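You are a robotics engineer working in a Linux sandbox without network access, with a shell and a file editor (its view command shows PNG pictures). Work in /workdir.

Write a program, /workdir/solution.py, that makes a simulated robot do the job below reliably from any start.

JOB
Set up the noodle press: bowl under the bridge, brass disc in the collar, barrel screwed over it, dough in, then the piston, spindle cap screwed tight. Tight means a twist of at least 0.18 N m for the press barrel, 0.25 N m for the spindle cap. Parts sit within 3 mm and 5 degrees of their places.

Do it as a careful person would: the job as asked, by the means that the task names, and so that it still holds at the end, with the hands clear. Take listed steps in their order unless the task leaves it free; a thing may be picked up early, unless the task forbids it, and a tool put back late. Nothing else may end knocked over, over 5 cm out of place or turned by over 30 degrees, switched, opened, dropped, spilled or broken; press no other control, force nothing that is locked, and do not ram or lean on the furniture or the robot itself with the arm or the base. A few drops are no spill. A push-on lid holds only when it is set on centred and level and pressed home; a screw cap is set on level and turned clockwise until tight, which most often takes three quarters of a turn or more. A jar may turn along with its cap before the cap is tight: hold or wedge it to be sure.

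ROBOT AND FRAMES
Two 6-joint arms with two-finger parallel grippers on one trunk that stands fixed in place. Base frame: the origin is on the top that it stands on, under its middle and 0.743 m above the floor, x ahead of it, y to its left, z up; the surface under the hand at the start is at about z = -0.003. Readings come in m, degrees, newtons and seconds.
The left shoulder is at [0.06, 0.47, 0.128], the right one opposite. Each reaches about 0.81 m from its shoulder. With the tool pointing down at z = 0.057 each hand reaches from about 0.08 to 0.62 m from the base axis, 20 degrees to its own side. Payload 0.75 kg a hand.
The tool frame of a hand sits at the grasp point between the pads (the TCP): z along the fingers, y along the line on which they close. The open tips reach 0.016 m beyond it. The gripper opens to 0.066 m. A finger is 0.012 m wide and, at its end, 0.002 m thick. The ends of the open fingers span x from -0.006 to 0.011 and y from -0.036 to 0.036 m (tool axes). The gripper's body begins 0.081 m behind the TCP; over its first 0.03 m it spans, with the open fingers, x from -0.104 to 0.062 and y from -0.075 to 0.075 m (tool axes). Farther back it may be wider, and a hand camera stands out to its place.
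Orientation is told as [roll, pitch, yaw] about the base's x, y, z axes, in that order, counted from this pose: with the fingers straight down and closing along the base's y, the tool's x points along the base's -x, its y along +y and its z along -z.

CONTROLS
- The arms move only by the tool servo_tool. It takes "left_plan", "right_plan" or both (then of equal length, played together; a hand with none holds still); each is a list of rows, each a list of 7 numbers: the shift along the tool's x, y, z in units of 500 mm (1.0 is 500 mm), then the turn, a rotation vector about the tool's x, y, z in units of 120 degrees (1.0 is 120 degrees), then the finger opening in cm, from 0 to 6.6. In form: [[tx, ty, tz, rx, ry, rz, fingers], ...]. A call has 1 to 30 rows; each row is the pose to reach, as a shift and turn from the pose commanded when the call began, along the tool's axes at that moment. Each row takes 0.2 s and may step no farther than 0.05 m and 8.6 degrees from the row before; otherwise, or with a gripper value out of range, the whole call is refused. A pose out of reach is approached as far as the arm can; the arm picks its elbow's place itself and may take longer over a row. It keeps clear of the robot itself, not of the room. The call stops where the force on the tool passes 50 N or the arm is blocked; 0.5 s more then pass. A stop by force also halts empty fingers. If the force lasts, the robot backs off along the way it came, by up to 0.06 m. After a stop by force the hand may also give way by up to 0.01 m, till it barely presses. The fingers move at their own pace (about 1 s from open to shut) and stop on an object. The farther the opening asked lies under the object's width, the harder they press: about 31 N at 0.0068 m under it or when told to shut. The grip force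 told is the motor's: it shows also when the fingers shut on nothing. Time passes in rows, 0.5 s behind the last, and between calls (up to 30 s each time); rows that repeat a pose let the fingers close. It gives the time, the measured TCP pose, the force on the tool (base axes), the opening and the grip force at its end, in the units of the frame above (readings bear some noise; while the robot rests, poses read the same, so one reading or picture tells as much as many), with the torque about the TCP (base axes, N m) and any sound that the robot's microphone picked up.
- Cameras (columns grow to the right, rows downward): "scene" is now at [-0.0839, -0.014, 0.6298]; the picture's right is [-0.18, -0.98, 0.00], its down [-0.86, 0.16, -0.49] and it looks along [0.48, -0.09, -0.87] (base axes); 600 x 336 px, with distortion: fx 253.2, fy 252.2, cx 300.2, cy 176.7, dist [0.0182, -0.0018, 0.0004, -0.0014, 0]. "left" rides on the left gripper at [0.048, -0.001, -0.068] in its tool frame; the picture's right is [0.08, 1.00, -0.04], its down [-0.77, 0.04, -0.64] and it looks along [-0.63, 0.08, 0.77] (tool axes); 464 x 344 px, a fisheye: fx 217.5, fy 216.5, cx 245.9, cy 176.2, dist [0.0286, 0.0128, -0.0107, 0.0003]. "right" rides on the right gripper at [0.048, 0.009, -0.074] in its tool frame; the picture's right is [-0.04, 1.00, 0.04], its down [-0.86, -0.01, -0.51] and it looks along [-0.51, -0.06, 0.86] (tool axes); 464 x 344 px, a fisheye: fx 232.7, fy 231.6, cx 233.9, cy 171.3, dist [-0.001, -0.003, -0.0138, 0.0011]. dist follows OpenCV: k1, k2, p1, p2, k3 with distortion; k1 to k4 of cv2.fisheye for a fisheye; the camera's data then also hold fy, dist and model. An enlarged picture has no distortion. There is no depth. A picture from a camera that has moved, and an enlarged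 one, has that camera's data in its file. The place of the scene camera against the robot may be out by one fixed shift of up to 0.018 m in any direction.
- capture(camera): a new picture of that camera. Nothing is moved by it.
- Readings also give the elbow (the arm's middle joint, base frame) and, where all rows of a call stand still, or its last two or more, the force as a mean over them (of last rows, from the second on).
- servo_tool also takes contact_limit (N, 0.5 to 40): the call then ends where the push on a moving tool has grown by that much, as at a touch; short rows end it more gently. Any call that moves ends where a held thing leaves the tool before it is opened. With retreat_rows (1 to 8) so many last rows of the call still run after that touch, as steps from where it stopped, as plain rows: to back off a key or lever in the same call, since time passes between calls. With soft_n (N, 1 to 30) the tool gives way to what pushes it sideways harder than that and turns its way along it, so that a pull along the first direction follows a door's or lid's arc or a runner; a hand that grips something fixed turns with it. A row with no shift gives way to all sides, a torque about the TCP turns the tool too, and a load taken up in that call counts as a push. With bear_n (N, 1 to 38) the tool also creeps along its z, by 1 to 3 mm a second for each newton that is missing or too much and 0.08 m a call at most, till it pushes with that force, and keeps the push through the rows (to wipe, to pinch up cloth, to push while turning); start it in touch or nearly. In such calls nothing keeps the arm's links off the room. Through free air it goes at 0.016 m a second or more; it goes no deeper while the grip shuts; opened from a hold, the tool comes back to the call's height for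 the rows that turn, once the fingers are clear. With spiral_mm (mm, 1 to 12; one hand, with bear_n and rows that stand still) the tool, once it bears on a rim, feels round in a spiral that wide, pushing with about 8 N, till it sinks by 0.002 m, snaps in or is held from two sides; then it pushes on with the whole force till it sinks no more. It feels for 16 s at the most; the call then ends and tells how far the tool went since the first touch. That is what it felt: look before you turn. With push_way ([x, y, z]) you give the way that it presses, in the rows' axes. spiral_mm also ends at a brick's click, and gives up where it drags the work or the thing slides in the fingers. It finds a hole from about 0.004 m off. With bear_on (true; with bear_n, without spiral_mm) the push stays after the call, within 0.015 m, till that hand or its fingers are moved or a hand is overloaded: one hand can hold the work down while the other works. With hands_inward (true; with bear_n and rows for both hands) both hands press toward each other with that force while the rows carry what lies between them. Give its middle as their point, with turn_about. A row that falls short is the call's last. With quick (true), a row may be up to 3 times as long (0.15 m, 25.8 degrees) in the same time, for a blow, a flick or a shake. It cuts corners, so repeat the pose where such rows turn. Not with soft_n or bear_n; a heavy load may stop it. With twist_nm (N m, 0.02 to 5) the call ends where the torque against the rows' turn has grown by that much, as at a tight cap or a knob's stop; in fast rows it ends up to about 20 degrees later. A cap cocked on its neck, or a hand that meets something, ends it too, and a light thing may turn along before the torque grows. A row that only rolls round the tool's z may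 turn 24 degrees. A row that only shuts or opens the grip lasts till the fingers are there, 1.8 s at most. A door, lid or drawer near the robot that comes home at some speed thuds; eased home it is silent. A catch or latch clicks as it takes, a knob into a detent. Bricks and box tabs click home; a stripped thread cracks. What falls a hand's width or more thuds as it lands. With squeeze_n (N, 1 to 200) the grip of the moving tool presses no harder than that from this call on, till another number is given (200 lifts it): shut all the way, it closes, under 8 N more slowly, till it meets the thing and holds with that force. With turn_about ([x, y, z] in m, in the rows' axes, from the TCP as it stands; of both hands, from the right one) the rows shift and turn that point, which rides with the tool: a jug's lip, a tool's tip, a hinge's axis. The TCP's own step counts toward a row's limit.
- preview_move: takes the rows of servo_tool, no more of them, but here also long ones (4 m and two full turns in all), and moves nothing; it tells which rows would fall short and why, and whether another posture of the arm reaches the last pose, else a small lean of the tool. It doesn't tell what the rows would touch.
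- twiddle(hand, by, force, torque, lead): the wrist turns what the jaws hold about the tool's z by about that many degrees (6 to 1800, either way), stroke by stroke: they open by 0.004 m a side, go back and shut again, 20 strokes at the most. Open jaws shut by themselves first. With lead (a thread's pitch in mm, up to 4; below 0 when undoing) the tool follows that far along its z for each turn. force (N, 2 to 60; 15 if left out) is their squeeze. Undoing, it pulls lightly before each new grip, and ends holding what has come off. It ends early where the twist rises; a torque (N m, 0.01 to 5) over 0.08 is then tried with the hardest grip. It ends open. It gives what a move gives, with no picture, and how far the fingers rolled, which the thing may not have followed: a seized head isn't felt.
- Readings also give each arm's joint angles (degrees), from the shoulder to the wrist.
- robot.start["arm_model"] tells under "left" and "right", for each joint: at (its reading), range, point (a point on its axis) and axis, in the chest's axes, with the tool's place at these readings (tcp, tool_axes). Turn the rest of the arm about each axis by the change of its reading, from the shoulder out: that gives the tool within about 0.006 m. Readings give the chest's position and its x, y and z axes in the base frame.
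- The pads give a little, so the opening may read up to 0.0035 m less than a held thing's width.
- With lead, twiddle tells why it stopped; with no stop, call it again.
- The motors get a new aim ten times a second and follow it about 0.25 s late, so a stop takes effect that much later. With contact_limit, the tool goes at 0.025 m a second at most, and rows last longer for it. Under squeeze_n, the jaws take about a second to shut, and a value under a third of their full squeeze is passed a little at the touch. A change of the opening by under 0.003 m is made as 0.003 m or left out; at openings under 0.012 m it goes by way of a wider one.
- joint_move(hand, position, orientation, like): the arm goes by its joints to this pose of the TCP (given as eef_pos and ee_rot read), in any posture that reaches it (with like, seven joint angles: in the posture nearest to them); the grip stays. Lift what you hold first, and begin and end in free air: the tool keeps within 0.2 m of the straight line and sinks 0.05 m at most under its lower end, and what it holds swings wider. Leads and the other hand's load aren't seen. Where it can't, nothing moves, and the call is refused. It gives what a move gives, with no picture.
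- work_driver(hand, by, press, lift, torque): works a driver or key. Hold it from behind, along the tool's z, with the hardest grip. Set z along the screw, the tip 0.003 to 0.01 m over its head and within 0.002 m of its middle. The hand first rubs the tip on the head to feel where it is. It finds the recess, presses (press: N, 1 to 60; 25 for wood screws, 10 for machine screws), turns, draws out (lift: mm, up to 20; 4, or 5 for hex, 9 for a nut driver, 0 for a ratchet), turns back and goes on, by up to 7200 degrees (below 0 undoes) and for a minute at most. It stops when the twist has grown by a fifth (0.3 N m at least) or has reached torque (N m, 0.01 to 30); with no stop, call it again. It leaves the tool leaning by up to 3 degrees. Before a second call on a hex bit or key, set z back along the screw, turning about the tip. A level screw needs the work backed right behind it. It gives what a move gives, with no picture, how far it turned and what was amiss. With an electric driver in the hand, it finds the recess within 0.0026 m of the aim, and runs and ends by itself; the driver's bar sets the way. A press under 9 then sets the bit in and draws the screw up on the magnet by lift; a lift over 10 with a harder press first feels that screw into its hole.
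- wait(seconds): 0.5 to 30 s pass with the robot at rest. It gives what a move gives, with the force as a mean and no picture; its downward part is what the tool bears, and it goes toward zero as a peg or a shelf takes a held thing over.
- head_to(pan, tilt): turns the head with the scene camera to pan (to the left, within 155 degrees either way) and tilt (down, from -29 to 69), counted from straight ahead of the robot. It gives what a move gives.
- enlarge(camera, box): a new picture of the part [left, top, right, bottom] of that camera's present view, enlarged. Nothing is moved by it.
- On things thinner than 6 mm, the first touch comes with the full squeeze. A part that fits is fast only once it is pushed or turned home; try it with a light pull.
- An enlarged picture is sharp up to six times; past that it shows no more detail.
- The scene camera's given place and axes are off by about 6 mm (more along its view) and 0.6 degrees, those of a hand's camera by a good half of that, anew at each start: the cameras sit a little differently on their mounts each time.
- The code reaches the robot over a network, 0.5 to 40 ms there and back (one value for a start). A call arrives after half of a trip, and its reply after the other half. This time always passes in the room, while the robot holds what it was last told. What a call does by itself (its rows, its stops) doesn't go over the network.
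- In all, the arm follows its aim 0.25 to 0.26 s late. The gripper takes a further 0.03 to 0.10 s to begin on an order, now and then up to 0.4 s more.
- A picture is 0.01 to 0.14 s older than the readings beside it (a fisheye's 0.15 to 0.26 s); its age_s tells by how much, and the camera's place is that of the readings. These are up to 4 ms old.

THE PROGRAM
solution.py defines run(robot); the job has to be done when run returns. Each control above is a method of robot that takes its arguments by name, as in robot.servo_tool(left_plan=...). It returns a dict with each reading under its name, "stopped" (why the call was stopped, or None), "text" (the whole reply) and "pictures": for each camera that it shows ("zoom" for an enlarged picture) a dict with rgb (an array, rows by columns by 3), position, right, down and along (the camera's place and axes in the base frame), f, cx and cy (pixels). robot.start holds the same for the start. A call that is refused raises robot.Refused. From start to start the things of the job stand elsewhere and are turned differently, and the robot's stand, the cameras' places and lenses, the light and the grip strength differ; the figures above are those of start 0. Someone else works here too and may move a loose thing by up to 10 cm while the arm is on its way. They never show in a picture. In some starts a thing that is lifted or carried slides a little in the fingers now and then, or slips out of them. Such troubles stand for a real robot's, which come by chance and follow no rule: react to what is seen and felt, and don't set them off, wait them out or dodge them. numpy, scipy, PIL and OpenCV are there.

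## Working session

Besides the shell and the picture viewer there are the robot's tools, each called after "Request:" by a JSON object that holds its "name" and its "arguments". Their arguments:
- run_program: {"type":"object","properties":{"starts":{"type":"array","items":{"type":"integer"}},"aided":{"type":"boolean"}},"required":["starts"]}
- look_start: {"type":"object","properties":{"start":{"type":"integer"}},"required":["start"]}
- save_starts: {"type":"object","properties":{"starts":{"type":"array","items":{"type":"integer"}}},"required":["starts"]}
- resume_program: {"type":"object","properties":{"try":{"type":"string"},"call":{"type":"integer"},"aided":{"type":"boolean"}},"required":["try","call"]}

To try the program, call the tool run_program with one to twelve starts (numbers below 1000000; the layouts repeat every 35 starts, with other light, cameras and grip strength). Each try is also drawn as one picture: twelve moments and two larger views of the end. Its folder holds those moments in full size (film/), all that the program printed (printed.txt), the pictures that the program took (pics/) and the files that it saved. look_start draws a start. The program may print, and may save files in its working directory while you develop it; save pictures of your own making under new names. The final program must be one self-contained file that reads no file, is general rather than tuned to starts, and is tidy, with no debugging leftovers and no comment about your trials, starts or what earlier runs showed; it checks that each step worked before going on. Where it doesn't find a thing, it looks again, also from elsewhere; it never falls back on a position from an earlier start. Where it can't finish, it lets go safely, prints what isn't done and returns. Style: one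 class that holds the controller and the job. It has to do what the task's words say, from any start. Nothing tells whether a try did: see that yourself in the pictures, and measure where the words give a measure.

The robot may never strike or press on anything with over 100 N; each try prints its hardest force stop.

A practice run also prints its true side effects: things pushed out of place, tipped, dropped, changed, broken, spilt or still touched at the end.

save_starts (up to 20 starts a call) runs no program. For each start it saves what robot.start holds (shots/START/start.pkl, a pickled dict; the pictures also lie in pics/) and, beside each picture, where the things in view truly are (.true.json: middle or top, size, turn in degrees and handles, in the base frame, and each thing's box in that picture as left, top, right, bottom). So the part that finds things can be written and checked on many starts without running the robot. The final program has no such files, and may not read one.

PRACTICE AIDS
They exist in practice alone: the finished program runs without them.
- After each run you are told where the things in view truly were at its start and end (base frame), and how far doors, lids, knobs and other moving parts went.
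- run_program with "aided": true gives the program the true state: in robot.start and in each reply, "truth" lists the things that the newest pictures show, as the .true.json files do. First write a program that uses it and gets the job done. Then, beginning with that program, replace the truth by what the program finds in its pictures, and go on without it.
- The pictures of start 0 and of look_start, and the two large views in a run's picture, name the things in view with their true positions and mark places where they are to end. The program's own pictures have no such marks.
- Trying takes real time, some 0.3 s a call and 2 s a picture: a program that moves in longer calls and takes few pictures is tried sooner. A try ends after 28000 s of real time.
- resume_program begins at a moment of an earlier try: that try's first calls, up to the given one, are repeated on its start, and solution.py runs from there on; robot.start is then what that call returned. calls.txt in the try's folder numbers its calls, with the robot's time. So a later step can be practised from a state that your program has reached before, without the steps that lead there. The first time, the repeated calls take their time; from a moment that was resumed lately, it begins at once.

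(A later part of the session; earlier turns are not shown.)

Request:
{"name": "run_program", "arguments": {"starts": [1,35,8,6,15,9], "aided": true}}

```text
start 1: the program ran to its end; ended at 10 s after 11 calls; force stops 0; side effects: none; picture: runs/022_start1/film.png
truly, at the start (base frame, m): noodle press stand middle [0.252, 0.051, 0.05], turned 90.0 degrees; blue-rimmed bowl middle [0.144, -0.114, 0.027], turned -72.0 degrees; press bridge middle [0.382, -0.127, 0.015], turned -159.0 degrees; brass noodle disc middle [0.474, 0.186, 0.013], turned -21.0 degrees; rice dough roll middle [0.453, 0.009, 0.027], turned 37.0 degrees; green piston middle [0.155, 0.186, 0.017], turned 126.0 degrees; press barrel middle [0.288, 0.449, 0.022], turned -86.0 degrees; spindle cap middle [0.141, 0.312, 0.02], turned -92.0 degrees; blue board middle [0.304, 0.063, 0.001], turned 84.0 degrees; slotted steel disc middle [0.412, 0.135, 0.013], turned 84.0 degrees
truly, at the end (base frame, m): noodle press stand middle [0.252, 0.051, 0.05], turned 90.0 degrees; blue-rimmed bowl middle [0.144, -0.114, 0.027], turned -72.0 degrees; press bridge middle [0.382, -0.127, 0.015], turned -159.0 degrees; brass noodle disc middle [0.474, 0.186, 0.013], turned -21.0 degrees; rice dough roll middle [0.453, 0.009, 0.027], turned 37.0 degrees; green piston middle [0.155, 0.186, 0.017], turned 126.0 degrees; press barrel middle [0.288, 0.449, 0.022], turned -86.0 degrees; spindle cap middle [0.141, 0.312, 0.02], turned -92.0 degrees; slotted steel disc middle [0.412, 0.135, 0.013], turned 84.0 degrees; red gift box left inner wall middle [0.431, 0.779, -0.002], turned to -0.0 degrees (shut 90.0, open 0.0)
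truly, parts that move: red gift box left inner wall turns from 90 (shut) to 0 (open) degrees: -0 at the start, -0 to -0 on the way, -0 at the end
                     ~~~~~~~~~^^^^^^^^^^^^^^^^^^^^^^^^^^^^^^^^^^^
  File "solution.py", line 732, in look
    return bool(view) and all([self.measure(camera, view, name, astray).good for name in names])
                               ~~~~~~~~~~~~^^^^^^^^^^^^^^^^^^^^^^^^^^^^
  File "solution.py", line 1407, in measure
    f=super().measure(camera,view,name,*a,**k)
  File "solution.py", line 723, in measure
    for mover in [name] * moved + ['stand'] * (moved and self.nodes[name].parent in PARTS):
                 ~~~~~~~^~~~~~~
TypeError: can't multiply sequence by non-int of type 'numpy.bool'

start 35: the program ran to its end; ended at 10 s after 11 calls; force stops 0; side effects: none; picture: runs/022_start35/film.png
truly, at the start (base frame, m): noodle press stand middle [0.188, -0.08, 0.051], turned 43.0 degrees; blue-rimmed bowl middle [0.157, -0.283, 0.028], turned 125.0 degrees; press bridge middle [0.39, -0.171, 0.015], turned 63.0 degrees; brass noodle disc middle [0.457, 0.087, 0.014], turned -85.0 degrees; rice dough roll middle [0.359, 0.248, 0.027], turned 150.0 degrees; green piston middle [0.505, 0.23, 0.018], turned 15.0 degrees; press barrel middle [0.245, 0.125, 0.032], turned 83.0 degrees; spindle cap middle [0.272, 0.307, 0.017], turned -93.0 degrees; blue board middle [0.308, -0.058, 0.002], turned 80.0 degrees; slotted steel disc middle [0.419, 0.003, 0.014], turned 80.0 degrees
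truly, at the end (base frame, m): noodle press stand middle [0.188, -0.08, 0.051], turned 43.0 degrees; blue-rimmed bowl middle [0.157, -0.283, 0.028], turned 125.0 degrees; press bridge middle [0.39, -0.171, 0.015], turned 63.0 degrees; brass noodle disc middle [0.457, 0.087, 0.014], turned -85.0 degrees; rice dough roll middle [0.359, 0.248, 0.027], turned 150.0 degrees; green piston middle [0.505, 0.23, 0.018], turned 15.0 degrees; press barrel middle [0.245, 0.125, 0.032], turned 83.0 degrees; spindle cap middle [0.272, 0.307, 0.017], turned -93.0 degrees; red gift box left inner wall middle [0.394, 0.631, -0.002], turned to -0.0 degrees (shut 90.0, open 0.0); red gift box left wall top middle [0.395, 0.663, -0.002], turned to -0.0 degrees (shut 90.0, open 0.0); red gift box left outer wall middle [0.396, 0.695, -0.002], turned to -0.0 degrees (shut 90.0, open 0.0); red gift box left back ear middle [0.32, 0.71, -0.002], turned to 0.0 degrees (shut 90.0, open 0.0); red gift box left lid wing middle [0.242, 0.721, -0.002], turned to 0.0 degrees (shut 90.0, open 0.0); red gift box left front ear middle [0.474, 0.704, -0.002], turned to -0.0 degrees (shut 90.0, open 0.0); red gift box back wall middle [0.322, 0.812, -0.002], turned to -0.0 degrees (shut 90.0, open 0.0)
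truly, parts that move: red gift box left inner wall turns from 90 (shut) to 0 (open) degrees: -0 at the start, -0 to -0 on the way, -0 at the end; red gift box left wall top turns from 90 (shut) to 0 (open) degrees: -0 at the start, -0 to -0 on the way, -0 at the end; red gift box left outer wall turns from 90 (shut) to 0 (open) degrees: -0 at the start, -0 to -0 on the way, -0 at the end; red gift box left back ear turns from 90 (shut) to 0 (open) degrees: 0 at the start, 0 to 0 on the way, 0 at the end; red gift box left lid wing turns from 90 (shut) to 0 (open) degrees: 0 at the start, 0 to 0 on the way, 0 at the end; red gift box left front ear turns from 90 (shut) to 0 (open) degrees: -0 at the start, -0 to -0 on the way, -0 at the end; red gift box back wall turns from 90 (shut) to 0 (open) degrees: -0 at the start, -0 to -0 on the way, -0 at the end
                     ~~~~~~~~~^^^^^^^^^^^^^^^^^^^^^^^^^^^^^^^^^^^
  File "solution.py", line 732, in look
    return bool(view) and all([self.measure(camera, view, name, astray).good for name in names])
                               ~~~~~~~~~~~~^^^^^^^^^^^^^^^^^^^^^^^^^^^^
  File "solution.py", line 1407, in measure
    f=super().measure(camera,view,name,*a,**k)
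  File "solution.py", line 723, in measure
    for mover in [name] * moved + ['stand'] * (moved and self.nodes[name].parent in PARTS):
                 ~~~~~~~^~~~~~~
TypeError: can't multiply sequence by non-int of type 'numpy.bool'

start 8: the program ran to its end; ended at 11 s after 11 calls; force stops 0; side effects: none; picture: runs/022_start8/film.png
truly, at the start (base frame, m): noodle press stand middle [0.165, -0.035, 0.049], turned -86.0 degrees; blue-rimmed bowl middle [0.13, -0.265, 0.026], turned -102.0 degrees; press bridge middle [0.318, -0.219, 0.014], turned 73.0 degrees; brass noodle disc middle [0.448, -0.006, 0.012], turned -120.0 degrees; rice dough roll middle [0.285, 0.186, 0.026], turned -52.0 degrees; green piston middle [0.119, 0.106, 0.016], turned -148.0 degrees; press barrel middle [0.408, 0.206, 0.031], turned 158.0 degrees; spindle cap middle [0.274, 0.42, 0.017], turned -164.0 degrees; slotted steel disc middle [0.381, 0.108, 0.012], turned 90.0 degrees; blue board middle [0.283, 0.028, 0.0], turned 90.0 degrees
truly, at the end (base frame, m): noodle press stand middle [0.165, -0.035, 0.049], turned -86.0 degrees; blue-rimmed bowl middle [0.13, -0.265, 0.026], turned -102.0 degrees; press bridge middle [0.318, -0.219, 0.014], turned 73.0 degrees; brass noodle disc middle [0.448, -0.006, 0.012], turned -120.0 degrees; rice dough roll middle [0.285, 0.186, 0.026], turned -52.0 degrees; green piston middle [0.119, 0.106, 0.016], turned -148.0 degrees; press barrel middle [0.408, 0.206, 0.031], turned 158.0 degrees; spindle cap middle [0.274, 0.42, 0.017], turned -164.0 degrees; red gift box left inner wall middle [0.35, 0.757, -0.003], turned to -0.0 degrees (shut 90.0, open 0.0); slotted steel disc middle [0.381, 0.108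, 0.012], turned 90.0 degrees; red gift box left wall top middle [0.349, 0.789, -0.003], turned to -0.0 degrees (shut 90.0, open 0.0)
truly, parts that move: red gift box left inner wall turns from 90 (shut) to 0 (open) degrees: -0 at the start, -0 to -0 on the way, -0 at the end; red gift box left wall top turns from 90 (shut) to 0 (open) degrees: -0 at the start, -0 to -0 on the way, -0 at the end
                     ~~~~~~~~~^^^^^^^^^^^^^^^^^^^^^^^^^^^^^^^^^^^
  File "solution.py", line 732, in look
    return bool(view) and all([self.measure(camera, view, name, astray).good for name in names])
                               ~~~~~~~~~~~~^^^^^^^^^^^^^^^^^^^^^^^^^^^^
  File "solution.py", line 1407, in measure
    f=super().measure(camera,view,name,*a,**k)
  File "solution.py", line 723, in measure
    for mover in [name] * moved + ['stand'] * (moved and self.nodes[name].parent in PARTS):
                 ~~~~~~~^~~~~~~
TypeError: can't multiply sequence by non-int of type 'numpy.bool'

start 6: the program ran to its end; ended at 10 s after 11 calls; force stops 0; side effects: none; picture: runs/022_start6/film.png
truly, at the start (base frame, m): noodle press stand middle [0.254, 0.194, 0.051], turned -2.0 degrees; blue-rimmed bowl middle [0.253, -0.062, 0.027], turned -152.0 degrees; press bridge middle [0.421, -0.187, 0.014], turned 105.0 degrees; brass noodle disc middle [0.18, -0.164, 0.013], turned 119.0 degrees; rice dough roll middle [0.419, 0.154, 0.027], turned -145.0 degrees; green piston middle [0.498, 0.233, 0.017], turned 128.0 degrees; press barrel middle [0.292, 0.431, 0.023], turned 76.0 degrees; spindle cap middle [0.452, 0.336, 0.021], turned -176.0 degrees; blue board middle [0.34, -0.026, 0.0], turned 88.0 degrees; slotted steel disc middle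 [0.437, 0.054, 0.013], turned 88.0 degrees
truly, at the end (base frame, m): noodle press stand middle [0.254, 0.194, 0.051], turned -2.0 degrees; blue-rimmed bowl middle [0.253, -0.062, 0.027], turned -152.0 degrees; press bridge middle [0.421, -0.187, 0.014], turned 105.0 degrees; brass noodle disc middle [0.18, -0.164, 0.013], turned 119.0 degrees; rice dough roll middle [0.419, 0.154, 0.027], turned -145.0 degrees; green piston middle [0.498, 0.233, 0.017], turned 128.0 degrees; press barrel middle [0.292, 0.431, 0.023], turned 76.0 degrees; spindle cap middle [0.452, 0.336, 0.021], turned -176.0 degrees; red gift box left lid wing middle [0.346, 0.735, -0.003], turned to 0.0 degrees (shut 90.0, open 0.0); red gift box left back ear middle [0.419, 0.764, -0.003], turned to 0.0 degrees (shut 90.0, open 0.0); red gift box left inner wall middle [0.523, 0.731, -0.003], turned to -0.0 degrees (shut 90.0, open 0.0); red gift box tuck flap middle [0.238, 0.784, -0.003], turned to -0.0 degrees (shut 90.0, open 0.0); red gift box left wall top middle [0.508, 0.759, -0.003], turned to -0.0 degrees (shut 90.0, open 0.0)
truly, parts that move: red gift box left lid wing turns from 90 (shut) to 0 (open) degrees: 0 at the start, 0 to 0 on the way, 0 at the end; red gift box left back ear turns from 90 (shut) to 0 (open) degrees: 0 at the start, 0 to 0 on the way, 0 at the end; red gift box left inner wall turns from 90 (shut) to 0 (open) degrees: -0 at the start, -0 to -0 on the way, -0 at the end; red gift box tuck flap turns from 90 (shut) to 0 (open) degrees: -0 at the start, -0 to -0 on the way, -0 at the end; red gift box left wall top turns from 90 (shut) to 0 (open) degrees: -0 at the start, -0 to -0 on the way, -0 at the end
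                     ~~~~~~~~~^^^^^^^^^^^^^^^^^^^^^^^^^^^^^^^^^^^
  File "solution.py", line 732, in look
    return bool(view) and all([self.measure(camera, view, name, astray).good for name in names])
                               ~~~~~~~~~~~~^^^^^^^^^^^^^^^^^^^^^^^^^^^^
  File "solution.py", line 1407, in measure
    f=super().measure(camera,view,name,*a,**k)
  File "solution.py", line 723, in measure
    for mover in [name] * moved + ['stand'] * (moved and self.nodes[name].parent in PARTS):
                 ~~~~~~~^~~~~~~
TypeError: can't multiply sequence by non-int of type 'numpy.bool'

start 15: the program ran to its end; ended at 10 s after 11 calls; force stops 0; side effects: none; picture: runs/022_start15/film.png
truly, at the start (base frame, m): noodle press stand middle [0.447, -0.208, 0.053], turned 113.0 degrees; blue-rimmed bowl middle [0.185, -0.208, 0.028], turned -135.0 degrees; press bridge middle [0.396, 0.002, 0.015], turned 89.0 degrees; brass noodle disc middle [0.459, 0.019, 0.013], turned -83.0 degrees; rice dough roll middle [0.092, 0.183, 0.019], turned 135.0 degrees; green piston middle [0.444, 0.297, 0.014], turned 33.0 degrees; press barrel middle [0.32, 0.211, 0.033], turned -130.0 degrees; spindle cap middle [0.33, 0.415, 0.018], turned 84.0 degrees; slotted steel disc middle [0.382, 0.124, 0.013], turned 99.0 degrees; blue board middle [0.303, 0.029, 0.001], turned 99.0 degrees
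truly, at the end (base frame, m): noodle press stand middle [0.447, -0.208, 0.053], turned 113.0 degrees; blue-rimmed bowl middle [0.185, -0.208, 0.028], turned -135.0 degrees; press bridge middle [0.396, 0.002, 0.015], turned 89.0 degrees; brass noodle disc middle [0.459, 0.019, 0.013], turned -83.0 degrees; rice dough roll middle [0.092, 0.183, 0.019], turned 135.0 degrees; green piston middle [0.444, 0.297, 0.014], turned 33.0 degrees; press barrel middle [0.32, 0.211, 0.033], turned -130.0 degrees; spindle cap middle [0.33, 0.415, 0.018], turned 84.0 degrees; slotted steel disc middle [0.382, 0.124, 0.013], turned 99.0 degrees
                     ~~~~~~~~~^^^^^^^^^^^^^^^^^^^^^^^^^^^^^^^^^^^
  File "solution.py", line 732, in look
    return bool(view) and all([self.measure(camera, view, name, astray).good for name in names])
                               ~~~~~~~~~~~~^^^^^^^^^^^^^^^^^^^^^^^^^^^^
  File "solution.py", line 1407, in measure
    f=super().measure(camera,view,name,*a,**k)
  File "solution.py", line 723, in measure
    for mover in [name] * moved + ['stand'] * (moved and self.nodes[name].parent in PARTS):
                 ~~~~~~~^~~~~~~
TypeError: can't multiply sequence by non-int of type 'numpy.bool'

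start 9: the program ran to its end; ended at 10 s after 11 calls; force stops 0; side effects: none; picture: runs/022_start9/film.png
truly, at the start (base frame, m): noodle press stand middle [0.154, 0.053, 0.046], turned -86.0 degrees; blue-rimmed bowl middle [0.214, -0.22, 0.025], turned -171.0 degrees; press bridge middle [0.441, -0.109, 0.012], turned 172.0 degrees; brass noodle disc middle [0.526, 0.309, 0.01], turned 151.0 degrees; rice dough roll middle [0.36, 0.182, 0.025], turned 108.0 degrees; green piston middle [0.472, 0.221, 0.015], turned 161.0 degrees; press barrel middle [0.331, -0.018, 0.03], turned -102.0 degrees; spindle cap middle [0.289, 0.371, 0.018], turned 33.0 degrees; blue board middle [0.333, 0.031, -0.002], turned 82.0 degrees; slotted steel disc middle [0.437, 0.097, 0.01], turned 82.0 degrees
truly, at the end (base frame, m): noodle press stand middle [0.154, 0.053, 0.046], turned -86.0 degrees; blue-rimmed bowl middle [0.214, -0.22, 0.025], turned -171.0 degrees; press bridge middle [0.441, -0.109, 0.012], turned 172.0 degrees; brass noodle disc middle [0.526, 0.309, 0.01], turned 151.0 degrees; rice dough roll middle [0.36, 0.182, 0.025], turned 108.0 degrees; green piston middle [0.472, 0.221, 0.015], turned 161.0 degrees; press barrel middle [0.331, -0.018, 0.03], turned -102.0 degrees; spindle cap middle [0.289, 0.371, 0.018], turned 33.0 degrees; red gift box left inner wall middle [0.482, 0.757, -0.005], turned to -0.0 degrees (shut 90.0, open 0.0); slotted steel disc middle [0.437, 0.097, 0.01], turned 82.0 degrees
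truly, parts that move: red gift box left inner wall turns from 90 (shut) to 0 (open) degrees: -0 at the start, -0 to -0 on the way, -0 at the end
                     ~~~~~~~~~^^^^^^^^^^^^^^^^^^^^^^^^^^^^^^^^^^^
  File "solution.py", line 732, in look
    return bool(view) and all([self.measure(camera, view, name, astray).good for name in names])
                               ~~~~~~~~~~~~^^^^^^^^^^^^^^^^^^^^^^^^^^^^
  File "solution.py", line 1407, in measure
    f=super().measure(camera,view,name,*a,**k)
  File "solution.py", line 723, in measure
    for mover in [name] * moved + ['stand'] * (moved and self.nodes[name].parent in PARTS):
                 ~~~~~~~^~~~~~~
TypeError: can't multiply sequence by non-int of type 'numpy.bool'
```

```bash
cd /workdir && wc -l src/*.py && cat src/a_geom.py src/b_solids.py src/c_parts.py
```

```text
   82 src/a_geom.py
  114 src/b_solids.py
   75 src/c_parts.py
  164 src/d_vision.py
   84 src/e_arm.py
  145 src/f_belief.py
  209 src/g_look.py
  113 src/h_move.py
  218 src/i_job.py
  160 src/j_screw.py
 1364 total
"""Sets up the noodle press: bowl, bridge, brass disc, barrel, dough, piston and spindle cap.

Lengths are in millimetres, angles in degrees and poses are 4 x 4 matrices.
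"""
import contextlib
import itertools
from types import SimpleNamespace as Record

import cv2
import numpy as np
from numpy.linalg import inv as inverse, norm
from scipy.spatial import ConvexHull, cKDTree
from scipy.spatial.distance import cdist
from scipy.spatial.transform import Rotation

X, Y, Z = np.eye(3)


# ---------------------------------------------------------------- poses

def unit(v):
    return v / (norm(v, axis=-1, keepdims=True) + 1e-12)


def turn(vector):
    """Rotation matrix of a rotation vector."""
    return cv2.Rodrigues(np.radians(vector, dtype=float))[0]


def turn_vector(matrix):
    return np.degrees(Rotation.from_matrix(matrix[:3, :3]).as_rotvec())


def angle(a, b):
    return float(np.degrees(np.arctan2(norm(np.cross(a, b)), np.dot(a, b))))


def swing(a, b):
    """The shortest rotation that takes direction a to direction b."""
    return turn(unit(np.cross(a, b)) * angle(a, b))


def pose(rotation=np.eye(3), place=(0, 0, 0)):
    result = np.eye(4)
    result[:3, :3], result[:3, 3] = rotation, place
    return result


def shift(*place):
    return pose(place=np.ravel(place))


def spin(vector):
    return pose(turn(vector))


def scaled(frame, factor):
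    return pose(frame[:3, :3], frame[:3, 3] * factor)


def apply(frame, points):
    return np.asarray(points, float) @ frame[:3, :3].T + frame[:3, 3]


def nudged(frame, step):
    """The pose shifted by step[:3] and turned about its origin by step[3:], both in outer axes."""
    return pose(turn(step[3:6]) @ frame[:3, :3], frame[:3, 3] + step[:3])


def offset(frame, reference):
    """The step for nudged() that leads from reference to frame."""
    return np.r_[frame[:3, 3] - reference[:3, 3], turn_vector(frame[:3, :3] @ reference[:3, :3].T)]


def tool_pose(reply, hand):
    rotation = Rotation.from_euler('xyz', reply[hand + '_ee_rot'], degrees=True).as_matrix()
    return pose(rotation * [-1, 1, -1], 1000 * np.array(reply[hand + '_eef_pos']))


def camera_pose(data):
    rotation = Rotation.from_matrix(np.c_[data['right'], data['down'], data['along']]).as_matrix()
    return pose(rotation, 1000 * np.array(data['position']))
# ---------------------------------------------------------------- solids

def lathe(profile, rings, sides=(), frame=np.eye(4)):
    """Surface of revolution of (radius, height) points.

    rings are the points that show as circles, sides the segments whose silhouettes show.
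    """
    return Record(profile=np.array(profile, float), rings=rings, sides=sides, frame=frame, planes=None)


def hull(corners):
    """Convex solid; its sharp edges and its silhouette show."""
    corners = np.array(corners, float)
    faces = ConvexHull(corners)
    normals = faces.equations[:, :3]
    edges = [(*corners[np.intersect1d(faces.simplices[i], faces.simplices[j])], normals[i], normals[j])
             for i, others in enumerate(faces.neighbors) for j in others
             if i < j and normals[i] @ normals[j] < 0.999]
    return Record(corners=corners, planes=np.unique(faces.equations.round(6), axis=0),
                  edges=[edge for edge in edges if norm(edge[0] - edge[1]) > 6])


def grid(*values):
    return np.array(list(itertools.product(*values)), float)


def rounded_box(half_length, half_width, height, radius):
    arc = np.radians([15, 45, 75])
    return hull([(i * (half_length - radius + radius * c), j * (half_width - radius + radius * c),
                  height / 2 + k * (height / 2 - radius + radius * s))
                 for c, s in zip(np.cos(arc), np.sin(arc)) for i, j, k in itertools.product((-1, 1), repeat=3)])


def circle(radius, height, count):
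    """Points on a circle about z, with their tangents."""
    a = np.arange(count) * 2 * np.pi / count
    return (np.c_[radius * np.cos(a), radius * np.sin(a), np.full(count, height)],
            np.c_[-np.sin(a), np.cos(a), np.zeros(count)])


def segment(a, b, spacing):
    """Points between a and b, with their tangents."""
    count = max(2, int(norm(b - a) / spacing))
    return a + np.outer(np.arange(1, count + 1) / (count + 1), b - a), np.tile(unit(b - a), (count, 1))


def outline(shape, eye, spacing):
    """Points and tangents on the edges that a list of solids shows to an eye."""
    curves = []
    for solid in shape:
        if solid.planes is not None:
            curves += [segment(a, b, spacing) for a, b, one, other in solid.edges
                       if one @ other < 0.5 or (one @ (eye - a)) * (other @ (eye - a)) < 0]
            continue
        local = [circle(r, z, max(10, int(2 * np.pi * r / spacing))) for r, z in solid.profile[list(solid.rings)]]
        ex, ey, ez = apply(inverse(solid.frame), eye)
        for i in solid.sides:
            (r0, z0), (r1, z1) = solid.profile[i:i + 2]
            cosine = (r0 + (r1 - r0) * (ez - z0) / (z1 - z0)) / (np.hypot(ex, ey) + 1e-9)
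            if abs(cosine) < 0.95:
                for a in np.arctan2(ey, ex) + np.arccos(cosine) * np.array([-1, 1]):
                    out = np.array([np.cos(a), np.sin(a), 0])
                    local.append(segment(r0 * out + z0 * Z, r1 * out + z1 * Z, spacing))
        curves += [(apply(solid.frame, p), t @ solid.frame[:3, :3].T) for p, t in local]
    points, tangents = (np.vstack(c) for c in zip(*curves))
    shown = ~hidden(shape, points, eye)
    return points[shown], tangents[shown]


def hidden(shape, points, eye, margin=-0.35):
    """Which points the solids hide from the eye; convex solids are grown by the margin."""
    result = np.zeros(len(points), bool)
    for solid in shape:
        if solid.planes is not None:
            slope = (eye - points) @ solid.planes[:, :3].T + 1e-9
            t = (margin - points @ solid.planes[:, :3].T - solid.planes[:, 3]) / slope
            result |= np.where(slope < 0, t, 0).max(1, initial=0) < np.where(slope > 0, t, 1).min(1, initial=1)
            continue
        start = apply(inverse(solid.frame), points)
        ray = apply(inverse(solid.frame), eye) - start
        length = norm(ray, axis=1, keepdims=True)
        (px, py, pz), (dx, dy, dz) = start.T[..., None], (ray / length).T[..., None]
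        (r0, z0), (r1, z1) = solid.profile[:-1].T, solid.profile[1:].T
        z1 = np.where(z1 == z0, z0 + 0.01, z1)
        slope = (r1 - r0) / (z1 - z0)
        radius = r0 + slope * (pz - z0)
        a = dx ** 2 + dy ** 2 - (slope * dz) ** 2 + 1e-12
        b = px * dx + py * dy - radius * slope * dz
        root = b * b - a * (px ** 2 + py ** 2 - radius ** 2)
        for sign in (-1, 1):
            t = (sign * np.sqrt(root.clip(0)) - b) / a
            z = pz + t * dz
            result |= ((root > 0) & (t > 1) & (t < length) & ((z - z0) * (z - z1) < 0)).any(1)
    return result


def passes_near(cloud, points, eye):
    """For which points the line of sight meets the ball round a cloud."""
    middle, radius = (cloud.max(0) + cloud.min(0)) / 2, norm(np.ptp(cloud, axis=0)) / 2
    return norm(np.cross(unit(points - eye), middle - eye), axis=1) < radius


def skin(shape, spacing=3.5):
    """Points spread over the surface of a list of solids."""
    points = []
    for solid in shape:
        if solid.planes is not None:
            spans = zip(solid.corners.min(0), solid.corners.max(0))
            points.append(grid(*(np.linspace(a, b, int((b - a) / spacing) + 1) for a, b in spans)))
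            continue
        for a, b in zip(solid.profile, solid.profile[1:]):
            for r, z in np.linspace(a, b, int(norm(b - a) / spacing) + 1, endpoint=False):
                points.append(apply(solid.frame, circle(r, z, int(2 * np.pi * r / spacing) + 1)[0]))
    return np.vstack(points)


# ---------------------------------------------------------------- the parts, at their nominal size

def puck(radius, height, bevel, frame=np.eye(4)):
    return [lathe([(0, 0), (radius - bevel, 0), (radius, bevel), (radius, height - bevel), (radius - bevel, height),
                   (0, height)], (1, 2, 3, 4), (2,), frame)]


def pinches(height, depth, leans, radius=0, slope=0):
    """Tool poses that put the spot depth behind the fingertips on a part, by their lean from its axis."""
    return {signed: shift(0, radius, height) @ spin(-slope * X) @ spin((180 - signed) * Y) @ shift(-3, 0, depth - 16)
            for lean in leans for signed in (lean, -lean)}


def part(shape, tint, tilts=(0,), step=15, reversible=False, **facts):
    """A part lies at one of its tilts; it serves as well when turned by a step or, if reversible, upside down."""
    points = skin(shape)
    ends = [np.eye(4)] + reversible * [shift(0, 0, points[:, 2].max()) @ spin(180 * X)]
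    return Record(shape=shape, skin=points, tint=tint, tilts=tilts,
                  symmetries=[end @ spin(bearing * Z) for end in ends for bearing in range(0, 360, step)],
                  **{'squeeze': 200, 'twist': 0, **facts})


RED, GREEN, BLUE = ((0.3, 2), (-1, 0.5)), ((-2, -0.2), (-1, -0.05)), ((-1, -0.17), (0, 1))
BRASS, WHITE, STEEL = ((-0.1, 0.5), (-3, -0.33)), ((-0.17, 0.14), (-0.24, 0.2)), ((-0.3, 0.3), (-0.5, 0.3))
POST = [(8.66, 13), (8.66, 67.7), (4.8, 67.7), (4.8, 87.5), (2.9, 90.9), (0, 90.9)]
POSTS = [shift(-71.7, 0, 0), shift(71.7, 0, 0)]
DOUGH = (20.25, 42.5, 3.85)
PITCH = 2

# A part ends seat above the origin of its base. It first meets the press entry above that, and is let go drop above it.
PARTS = {
    'stand': part(
        [rounded_box(91.8, 59.6, 13, 2.5), lathe([(29.5, 13), (29.5, 16.8), (25.3, 16.8), (25.3, 13)], range(4))]
        + [lathe(POST, (1, 2, 4), (0, 2), post) for post in POSTS], RED, width=9.6),
    'bowl': part(
        [lathe([(0, 0), (21.8, 0), (21.8, 5), (28.5, 8), (40.3, 15), (47.6, 26), (51.5, 36.35), (52.4, 40.2),
                (53, 43.2), (51.35, 43.2), (44.6, 26), (37.3, 16), (19.2, 5.45), (0, 5.45)],
               (1, 6, 7, 8, 9, 12), range(1, 6))], WHITE,
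        base='stand', seat=13, entry=4, drop=0, play=2, width=3, grips=pinches(36, 7, (0, 15, 30, 45), 50, 18)),
    'bridge': part(
        [hull(grid((-85, 85), (-27.8, 27.8), (0, 11.55))),
         lathe([(24.7, 11.55), (24.7, 17.5), (23.4, 17.5), (22.55, 16.5), (22.55, 11.55), (18.4, 11.55)],
               range(6), (0,))] + [lathe([(5.66, 11.55)], (0,), (), post) for post in POSTS], STEEL, step=180,
        base='stand', seat=67.7, entry=23.2, drop=0, play=2, width=55.6, grips=pinches(7.5, 5, (0, 15, 30, 45))),
    'disc': part(
        puck(21.75, 14.5, 1), BRASS, (0, 20, 90),
        base='bridge', seat=11.55, entry=6, drop=2, play=1.8, width=43.5, grips=pinches(10.5, 4, (0, 15, 30, 45))),
    'barrel': part(
        [lathe([(26.2, 0), (28.45, 0), (28.45, 11.66), (25.07, 14.55), (25.07, 77), (24.55, 87), (23.5, 87),
                (22.64, 85), (22.64, 7.1), (26.3, 7.1), (26.2, 0)], (0, 1, 2, 3, 5, 6, 8, 9), (1, 3))],
        STEEL, (0, 93),
        base='bridge', seat=11.55, entry=14.5, drop=4.5, play=1.4, width=50.1, grips=pinches(58, 12, range(0, 91, 15)),
        twist=0.28, turned_at=82),
    'dough': part(
        puck(*DOUGH), WHITE, (0, 90), reversible=True,
        base='barrel', seat=14.5, entry=72.5, drop=52, play=5, width=40.5, grips=pinches(28, 6, range(0, 61, 15)),
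        squeeze=3),
    'piston': part(
        puck(21.93, 23.2, 1.4), GREEN, (0, 20, 90), reversible=True,
        base='barrel', seat=57, entry=30, drop=18, play=3, width=43.9, grips=pinches(18, 4, (0, 15, 30, 45))),
    'cap': part(
        [lathe([(0, 10.6), (25.05, 10.6), (26, 0), (28.1, 0), (28.1, 16.7), (9.8, 16.7), (9.8, 27.3), (4.5, 27.3),
                (4.5, 90.9), (7.6, 90.9), (7.6, 104.5), (0, 104.5)], (1, 2, 3, 4, 5, 6, 9, 10), (3, 5, 7, 9)),
         lathe([(0, -40.5), (4.15, -40.5), (4.15, 40.5), (0, 40.5)], (1, 2), (1,), pose(turn(90 * Y), 97.7 * Z))],
        STEEL, (0, 103),
        base='barrel', seat=76.6, entry=10.4, drop=4.7, play=2, width=9, grips=pinches(46, 10, (45, 60, 75, 90)),
        twist=0.36, turned_at=100),
    'steel disc': part(puck(21.75, 14.5, 1), WHITE),
}
BRACES = [post @ spin(bearing * Z) @ grip for post in POSTS for bearing in range(0, 360, 20)
          for grip in pinches(88, 5, (30, 45, 60, 75)).values()]
TOLD_BY_TINT = ('disc', 'dough', 'piston', 'steel disc')
ORDER = ('bowl', 'bridge', 'disc', 'barrel', 'dough', 'piston', 'cap')
```

```bash
cd /workdir && cat src/d_vision.py src/e_arm.py
```

```text
# ---------------------------------------------------------------- fitting shapes to the edges in a picture

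COARSE = 3


def picture(rgb, focal, centre):
    """A picture without distortion; covered() tells which points, in the camera's frame, other things hide."""
    return Record(rgb=rgb, smooth=cv2.GaussianBlur(np.float32(rgb), (0, 0), 0.8), focal=focal, centre=np.array(centre),
                  covered=lambda points: points[:, 2] < 0)


def project(view, points):
    return points[..., :2] / points[..., 2:].clip(1) * view.focal + view.centre


def raw_pixels(lens, points):
    """Near enough where points in a camera's frame lie in its plain, distorted picture."""
    aside = norm(points[:, :2], axis=1, keepdims=True) + 1e-9
    bent = np.arctan2(aside, points[:, 2:]) if lens['model'] == 'fisheye' else aside / points[:, 2:].clip(1)
    return points[:, :2] / aside * bent * (1 + lens['dist'][0] * bent ** 2) * lens['f'] + [lens['cx'], lens['cy']]


def trace(view, shape, place, spacing=2.5):
    """The edges that a shape should show, and how far a nudge of its place moves each across itself."""
    points, tangents = outline(shape, inverse(place)[:3, 3], spacing)
    points = apply(place, points)
    pixels = project(view, points)
    normals = unit(project(view, points + 0.1 * tangents @ place[:3, :3].T) - pixels) @ [[0, 1], [-1, 0]]
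    shown = ((pixels > 3) & (pixels < np.subtract(view.rgb.shape[1::-1], 4))).all(1) & ~view.covered(points)
    points, normals = points[shown], normals[shown]
    pull = np.c_[normals, -(normals * points[:, :2]).sum(1) / points[:, 2]] * view.focal / points[:, 2:]
    return Record(points=points, pixels=pixels[shown], normals=normals, share=shown.mean(),
                  slopes=np.c_[pull, np.radians(np.cross(points - place[:3, 3], pull))])


def edges_across(view, edges, reach):
    """Distances and strengths of the four clearest edges in the picture beside each expected one."""
    steps = np.arange(-reach - 2, reach + 3)
    across = edges.pixels[:, None] + steps[:, None] * edges.normals[:, None]
    along = (edges.normals @ [[0, 1], [-1, 0]])[:, None]
    colours = np.mean([cv2.remap(view.smooth, np.float32(across + k * along), None, cv2.INTER_LINEAR,
                                 borderMode=cv2.BORDER_REPLICATE) for k in (-3, -1.5, 0, 1.5, 3)], 0)
    contrast = norm(colours[:, 2:] - colours[:, :-2], axis=2) / 2
    a, b, c = contrast[:, :-2], contrast[:, 1:-1], contrast[:, 2:]
    strengths = np.where((b > a) & (b >= c), b * b / (b * b + 16), 0)
    distances = steps[2:-2] + ((a - c) / (2 * (a - 2 * b + c).clip(max=-1e-6))).clip(-0.5, 0.5)
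    best = np.argsort(-strengths, 1)[:, :4]
    return np.take_along_axis(distances, best, 1), np.take_along_axis(strengths, best, 1)


def coarse(image):
    return cv2.resize(np.float32(image), None, fx=1 / COARSE, fy=1 / COARSE, interpolation=cv2.INTER_AREA)


def direction_maps(view):
    """For each of twelve directions, a coarse map of how clearly a sharp edge faces that way."""
    detail = view.smooth - cv2.GaussianBlur(view.smooth, (0, 0), 2.5)
    dx, dy = cv2.Sobel(detail, -1, 1, 0) / 8, cv2.Sobel(detail, -1, 0, 1) / 8
    xx, yy, xy = (dx * dx).sum(2), (dy * dy).sum(2), (dx * dy).sum(2)
    strength, direction = (xx + yy) / (xx + yy + 12), np.arctan2(2 * xy, xx - yy)
    maps = [strength * np.cos(direction - i * np.pi / 6).clip(0) ** 2 for i in range(12)]
    return np.array([cv2.GaussianBlur(coarse(cv2.dilate(one, np.ones((3, 3)))), (0, 0), 0.8) for one in maps])


def slide(view, maps, shape, places, reach):
    """The places, each shifted across the picture to where its edges match best; the best come first."""
    pixel = COARSE * places[0][2, 3] / view.focal
    span = min(int(reach / abs(pixel)) + 1, 60)
    maps, found = np.pad(maps, ((0, 0), (span, span + 1), (span, span + 1))), []
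    for place in places:
        edges = trace(view, shape, place, 5)
        ways = np.round(np.arctan2(edges.normals[:, 1], edges.normals[:, 0]) * 12 / np.pi).astype(int) % 12
        votes = np.zeros((2 * span + 1, 2 * span + 1), np.float32)
        for (x, y), way in zip(((edges.pixels + 0.5) // COARSE).astype(int), ways):
            votes += maps[way, y:y + 2 * span + 1, x:x + 2 * span + 1]
        y, x = np.subtract(np.unravel_index(votes.argmax(), votes.shape), span) * pixel
        found.append((votes.max() / (len(edges.pixels) + 10), shift(x, y, 0) @ place))
    return [place for _, place in sorted(found, key=lambda item: -item[0])]


def refine(view, shape, place, guess, stiffness, random):
    """Draws a place onto the nearest edges, tied to the guess by a stiffness; the score is the share that match."""
    for reach, tries in ((14, 30), (6, 10), (3, 1)):
        edges = trace(view, shape, place)
        slopes = edges.slopes
        if len(slopes) < 25 or edges.share < 0.12:
            return Record(place=place, score=0, share=0, information=np.zeros((6, 6)))
        distances, strengths = edges_across(view, edges, reach)
        scatter = inverse(slopes.T @ slopes / len(slopes) * (5 / reach) ** 2 + stiffness)
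        steps = random.normal(size=(tries, 6)) @ np.linalg.cholesky(scatter).T
        steps[0], tie = 0, stiffness @ offset(place, guess)
        for blur in np.geomspace(reach / 3.5, max(0.8, reach / 10), 10):
            match = strengths * np.exp(-0.5 * ((distances - (steps @ slopes.T)[..., None]) / blur) ** 2)
            weights = match / (match.sum(2, keepdims=True) + 0.15) * 0.15 / blur ** 2
            normal = slopes.T * weights.sum(2)[:, None] @ slopes
            steps = np.linalg.solve(normal + stiffness, ((weights * distances).sum(2) @ slopes - tie)[..., None])[..., 0]
        scores = match.max(2).mean(1)
        best = scores.argmax()
        place = nudged(place, steps[best])
    variance = 0.3 ** 2 + (0.15 * view.focal / edges.points[:, 2].mean()) ** 2
    information = slopes.T * match[best].max(1) @ slopes * 12 * edges.share / len(slopes) / variance
    depth = np.r_[0.004 * place[:3, 3], 0, 0, 0]
    information = information @ inverse(np.eye(6) + (0.15 ** 2 * np.eye(6) + np.outer(depth, depth)) @ information)
    return Record(place=place, score=scores[best], share=edges.share, information=information)


def locate(view, shape, guess, spread, random):
    """The best fit of a shape near a guess, in the camera's frame, that has the covariance spread."""
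    wide = spread + 0.5 * np.eye(6)
    places = [guess] + [nudged(guess, step) for step in random.multivariate_normal(np.zeros(6), wide, 24)]
    across = np.c_[np.eye(2), -guess[:2, 3] / guess[2, 3]]
    starts = slide(view, direction_maps(view), shape, places, 3 * np.sqrt(np.trace(across @ wide[:3, :3] @ across.T)))[:3]
    fits = [refine(view, shape, start, guess, inverse(4 * wide), random) for start in [guess] + starts]
    for fit in fits:
        fit.surprise = offset(fit.place, guess)
        fit.oddness = fit.surprise @ fit.information @ inverse(np.eye(6) + spread @ fit.information) @ fit.surprise
    shown = max(fit.share for fit in fits) + 1e-9
    return max(fits, key=lambda fit: fit.score * (0.6 + 0.4 * fit.share / shown) - 0.002 * fit.oddness)


def tinted(view, tint):
    """Which pixels have their logarithms of red over green and of blue over green within the two ranges."""
    ratios = np.log((view.smooth[..., ::2] + 10) / (view.smooth[..., 1:2] + 10))
    return ((ratios > np.min(tint, 1)) & (ratios < np.max(tint, 1))).all(2) & view.rgb.any(2)


def purity(view, tint, points):
    """The share of the points in sight that have a tint."""
    pixels = project(view, points[~view.covered(points)]).astype(int)
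    x, y = pixels[((pixels >= 0) & (pixels < view.rgb.shape[1::-1])).all(1)].T
    return tinted(view, tint)[y, x].sum() / (len(x) + 1)


def blot(view, points):
    """The pixels that the skin of a part covers."""
    mask = np.zeros(view.rgb.shape[:2], np.uint8)
    x, y = project(view, points).clip(0, np.subtract(mask.shape[::-1], 1)).astype(int).T
    mask[y, x] = 1
    return cv2.morphologyEx(mask, cv2.MORPH_CLOSE, np.ones((5, 5))) > 0


def search(view, facts, free, least, random):
    """The likely places of a part, best first, among the free pixels of a plan view of the work top."""
    right = tinted(view, facts.tint) & free
    maps = direction_maps(view) * coarse(cv2.dilate(np.uint8(right), np.ones((11, 11))))
    rests = [spin(bearing * Z) @ spin(tilt * X) for tilt in facts.tilts
             for bearing in (range(0, 360, 15) if tilt or len(facts.shape) > 1 else [0])]
    rests = [shift(-np.r_[points.mean(0)[:2], points[:, 2].min()]) @ rest
             for rest in rests for points in [apply(rest, facts.skin)]]
    cell = int(view.focal / 7 / COARSE)
    lively = np.mean([cv2.dilate(one, np.ones((cell + 10, cell + 10))) for one in maps], 0)
    spots = (np.argwhere(lively[cell // 2::cell, cell // 2::cell] > 0.55)[:, ::-1] + 0.5) * cell * COARSE
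    places = [shift(*(spot - view.centre), view.focal) @ spin(180 * X) @ rest for spot in spots for rest in rests]
    rated = []
    for place in places and slide(view, maps, facts.shape, places, 0.6 * cell * COARSE)[:24]:
        ray = 20 * unit(np.r_[place[:3, 3], 0, 0, 0])
        fit = refine(view, facts.shape, place, place, inverse(8 ** 2 * np.eye(6) + np.outer(ray, ray)), random)
        points = apply(fit.place, facts.skin)
        rating = fit.score * fit.share * right[blot(view, points)].mean() ** 0.5
        if rating > least:
            rated.append((rating - 0.003 * np.ptp(points[:, 2]), fit.place))
    return [place for _, place in sorted(rated, key=lambda item: -item[0])]


# ---------------------------------------------------------------- the arms

SIDES = {'left': -1, 'right': 1}
SHOULDERS = {hand: shift(60, -470 * side, 128.05) for hand, side in SIDES.items()}
OTHER = {'left': 'right', 'right': 'left'}
UPPER_ARM, FOREARM, HAND, BEND = 305.94, 300.0, 199.7, 11.31
LOWEST = np.array([-168, -98, 22, -168, 12, -168])
HIGHEST = np.array([168, 67, 172, 168, 122, 168])
SLACK = (0.08, 0.08, 0.08, 0.3, 0.25, 0.3)
FRICTION = np.array([0.13, 0.7, 0.35, 0.16, 0.2, 0.1])
RUN_UP = np.array([0.45, 0.8, 0.9, 0.7, 0.7, 0.7])
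PARKED = np.array([5.0, -15, 100, 0, 95, 0])
LOOKOUT = np.array([0.0, -10, 85, 0, 90, 0])
TRUNK = np.vstack([[(0, 0, 10, 60)], [(-z / 12, 0, z, 42) for z in range(60, 700, 40)],
                   grid([60], (-470, 470), (30, 80, 128), [62])])
GRIPPER_BODY = np.vstack([grid((-20, 2, 24), range(-63, 64, 18), [-94], [15]), grid([0], [0], (-125, -160, -200), [38]),
                          [(48, 0, -98, 14), (55, 0, -80, 19), (-80, 0, -124, 30), (-48, 0, -132, 26)]])


def chain(side, joints):
    """Tool pose, wrist and elbow, as seen from the shoulder, for the six joint angles."""
    waist = turn(side * joints[0] * Z)
    forearm = waist @ turn((joints[1] + joints[2]) * Y)
    tool = forearm @ turn(side * joints[3] * Z) @ turn(joints[4] * Y) @ turn(side * joints[5] * Z)
    elbow = UPPER_ARM * waist @ turn((joints[1] + BEND) * Y)[:, 2]
    wrist = elbow + FOREARM * forearm[:, 2]
    return pose(tool, wrist + HAND * tool[:, 2]), wrist, elbow


def solve(side, tool):
    """Joint angles for a tool pose as seen from the shoulder; leeway() tells whether the arm can take them."""
    x, y, z = tool[:3, 3] - HAND * tool[:3, 2]
    cosine = np.clip((x * x + y * y + z * z - UPPER_ARM ** 2 - FOREARM ** 2) / (2 * UPPER_ARM * FOREARM), -1, 1)
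    elbow = np.arccos(cosine)
    lift = np.arctan2(np.hypot(x, y), z) - np.arctan2(FOREARM * np.sin(elbow), UPPER_ARM + FOREARM * cosine)
    waist, lift, elbow = np.degrees([np.arctan2(y, x), lift, elbow])
    rest = (turn(waist * Z) @ turn((lift + elbow) * Y)).T @ tool[:3, :3]
    swivel, pitch, roll = np.degrees([np.arctan2(rest[1, 2], rest[0, 2]), np.arccos(np.clip(rest[2, 2], -1, 1)),
                                      np.arctan2(rest[2, 1], -rest[2, 0])])
    return np.array([side * waist, lift - BEND, elbow + BEND, side * swivel, pitch, side * roll])


def leeway(joints):
    """How far the joints are from their limits; below zero beyond them."""
    return min((joints - LOWEST).min(), (HIGHEST - joints).min())


def finger_balls():
    """One finger as balls (x, y, z, radius), with its pad at y = 0."""
    balls = []
    for back in (1, 4, 7.5, 12, 18, 25, 34, 45, 58, 72, 88):
        taper = min(back, 72)
        radius = 0.9 + 0.125 * taper
        low, high = radius - 2.5 - 0.35 * taper, 8.5 + 0.37 * taper - radius
        balls += [(x, radius, 16 - back, radius) for x in np.linspace(low, high, 4)]
    return np.array(balls)


FINGER = finger_balls()


def arm_balls(side, base, joints, opening):
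    tool, wrist, elbow = chain(side, joints)
    finger = FINGER + [0, opening / 2, 0, 0]
    hand = np.vstack([finger, finger * [1, -1, 1, 1], GRIPPER_BODY])
    balls = np.vstack([np.c_[apply(tool, hand[:, :3]), hand[:, 3]], np.linspace([*wrist, 32], [*elbow, 42], 8),
                       np.linspace([*elbow, 45], [0, 0, 0, 55], 7)[:3]])
    return np.c_[apply(base, balls[:, :3]), balls[:, 3]]


def fingertips(opening):
    """The ends of the two fingers as they look, in the tool's frame."""
    tip = np.vstack([grid((-1.73, 8.11), (0.1, 1.88), [16]), grid((-9.27, 20.12), (0.1, 13.79), [-30])]) + opening / 2 * Y
    return [hull(tip), hull(tip * [1, -1, 1])]


def behind_balls(balls, points, eye, margin):
    """Which points the balls, grown by the margin, hide from the eye."""
    centres, lengths = balls[:, :3] - eye, norm(points - eye, axis=1, keepdims=True)
    along = (points - eye) / lengths @ centres.T
    room = (centres ** 2).sum(1) - (balls[:, 3] + margin) ** 2
    return ((along > np.sqrt(np.abs(room))) & (along < lengths) & (room > 0)).any(1)
```

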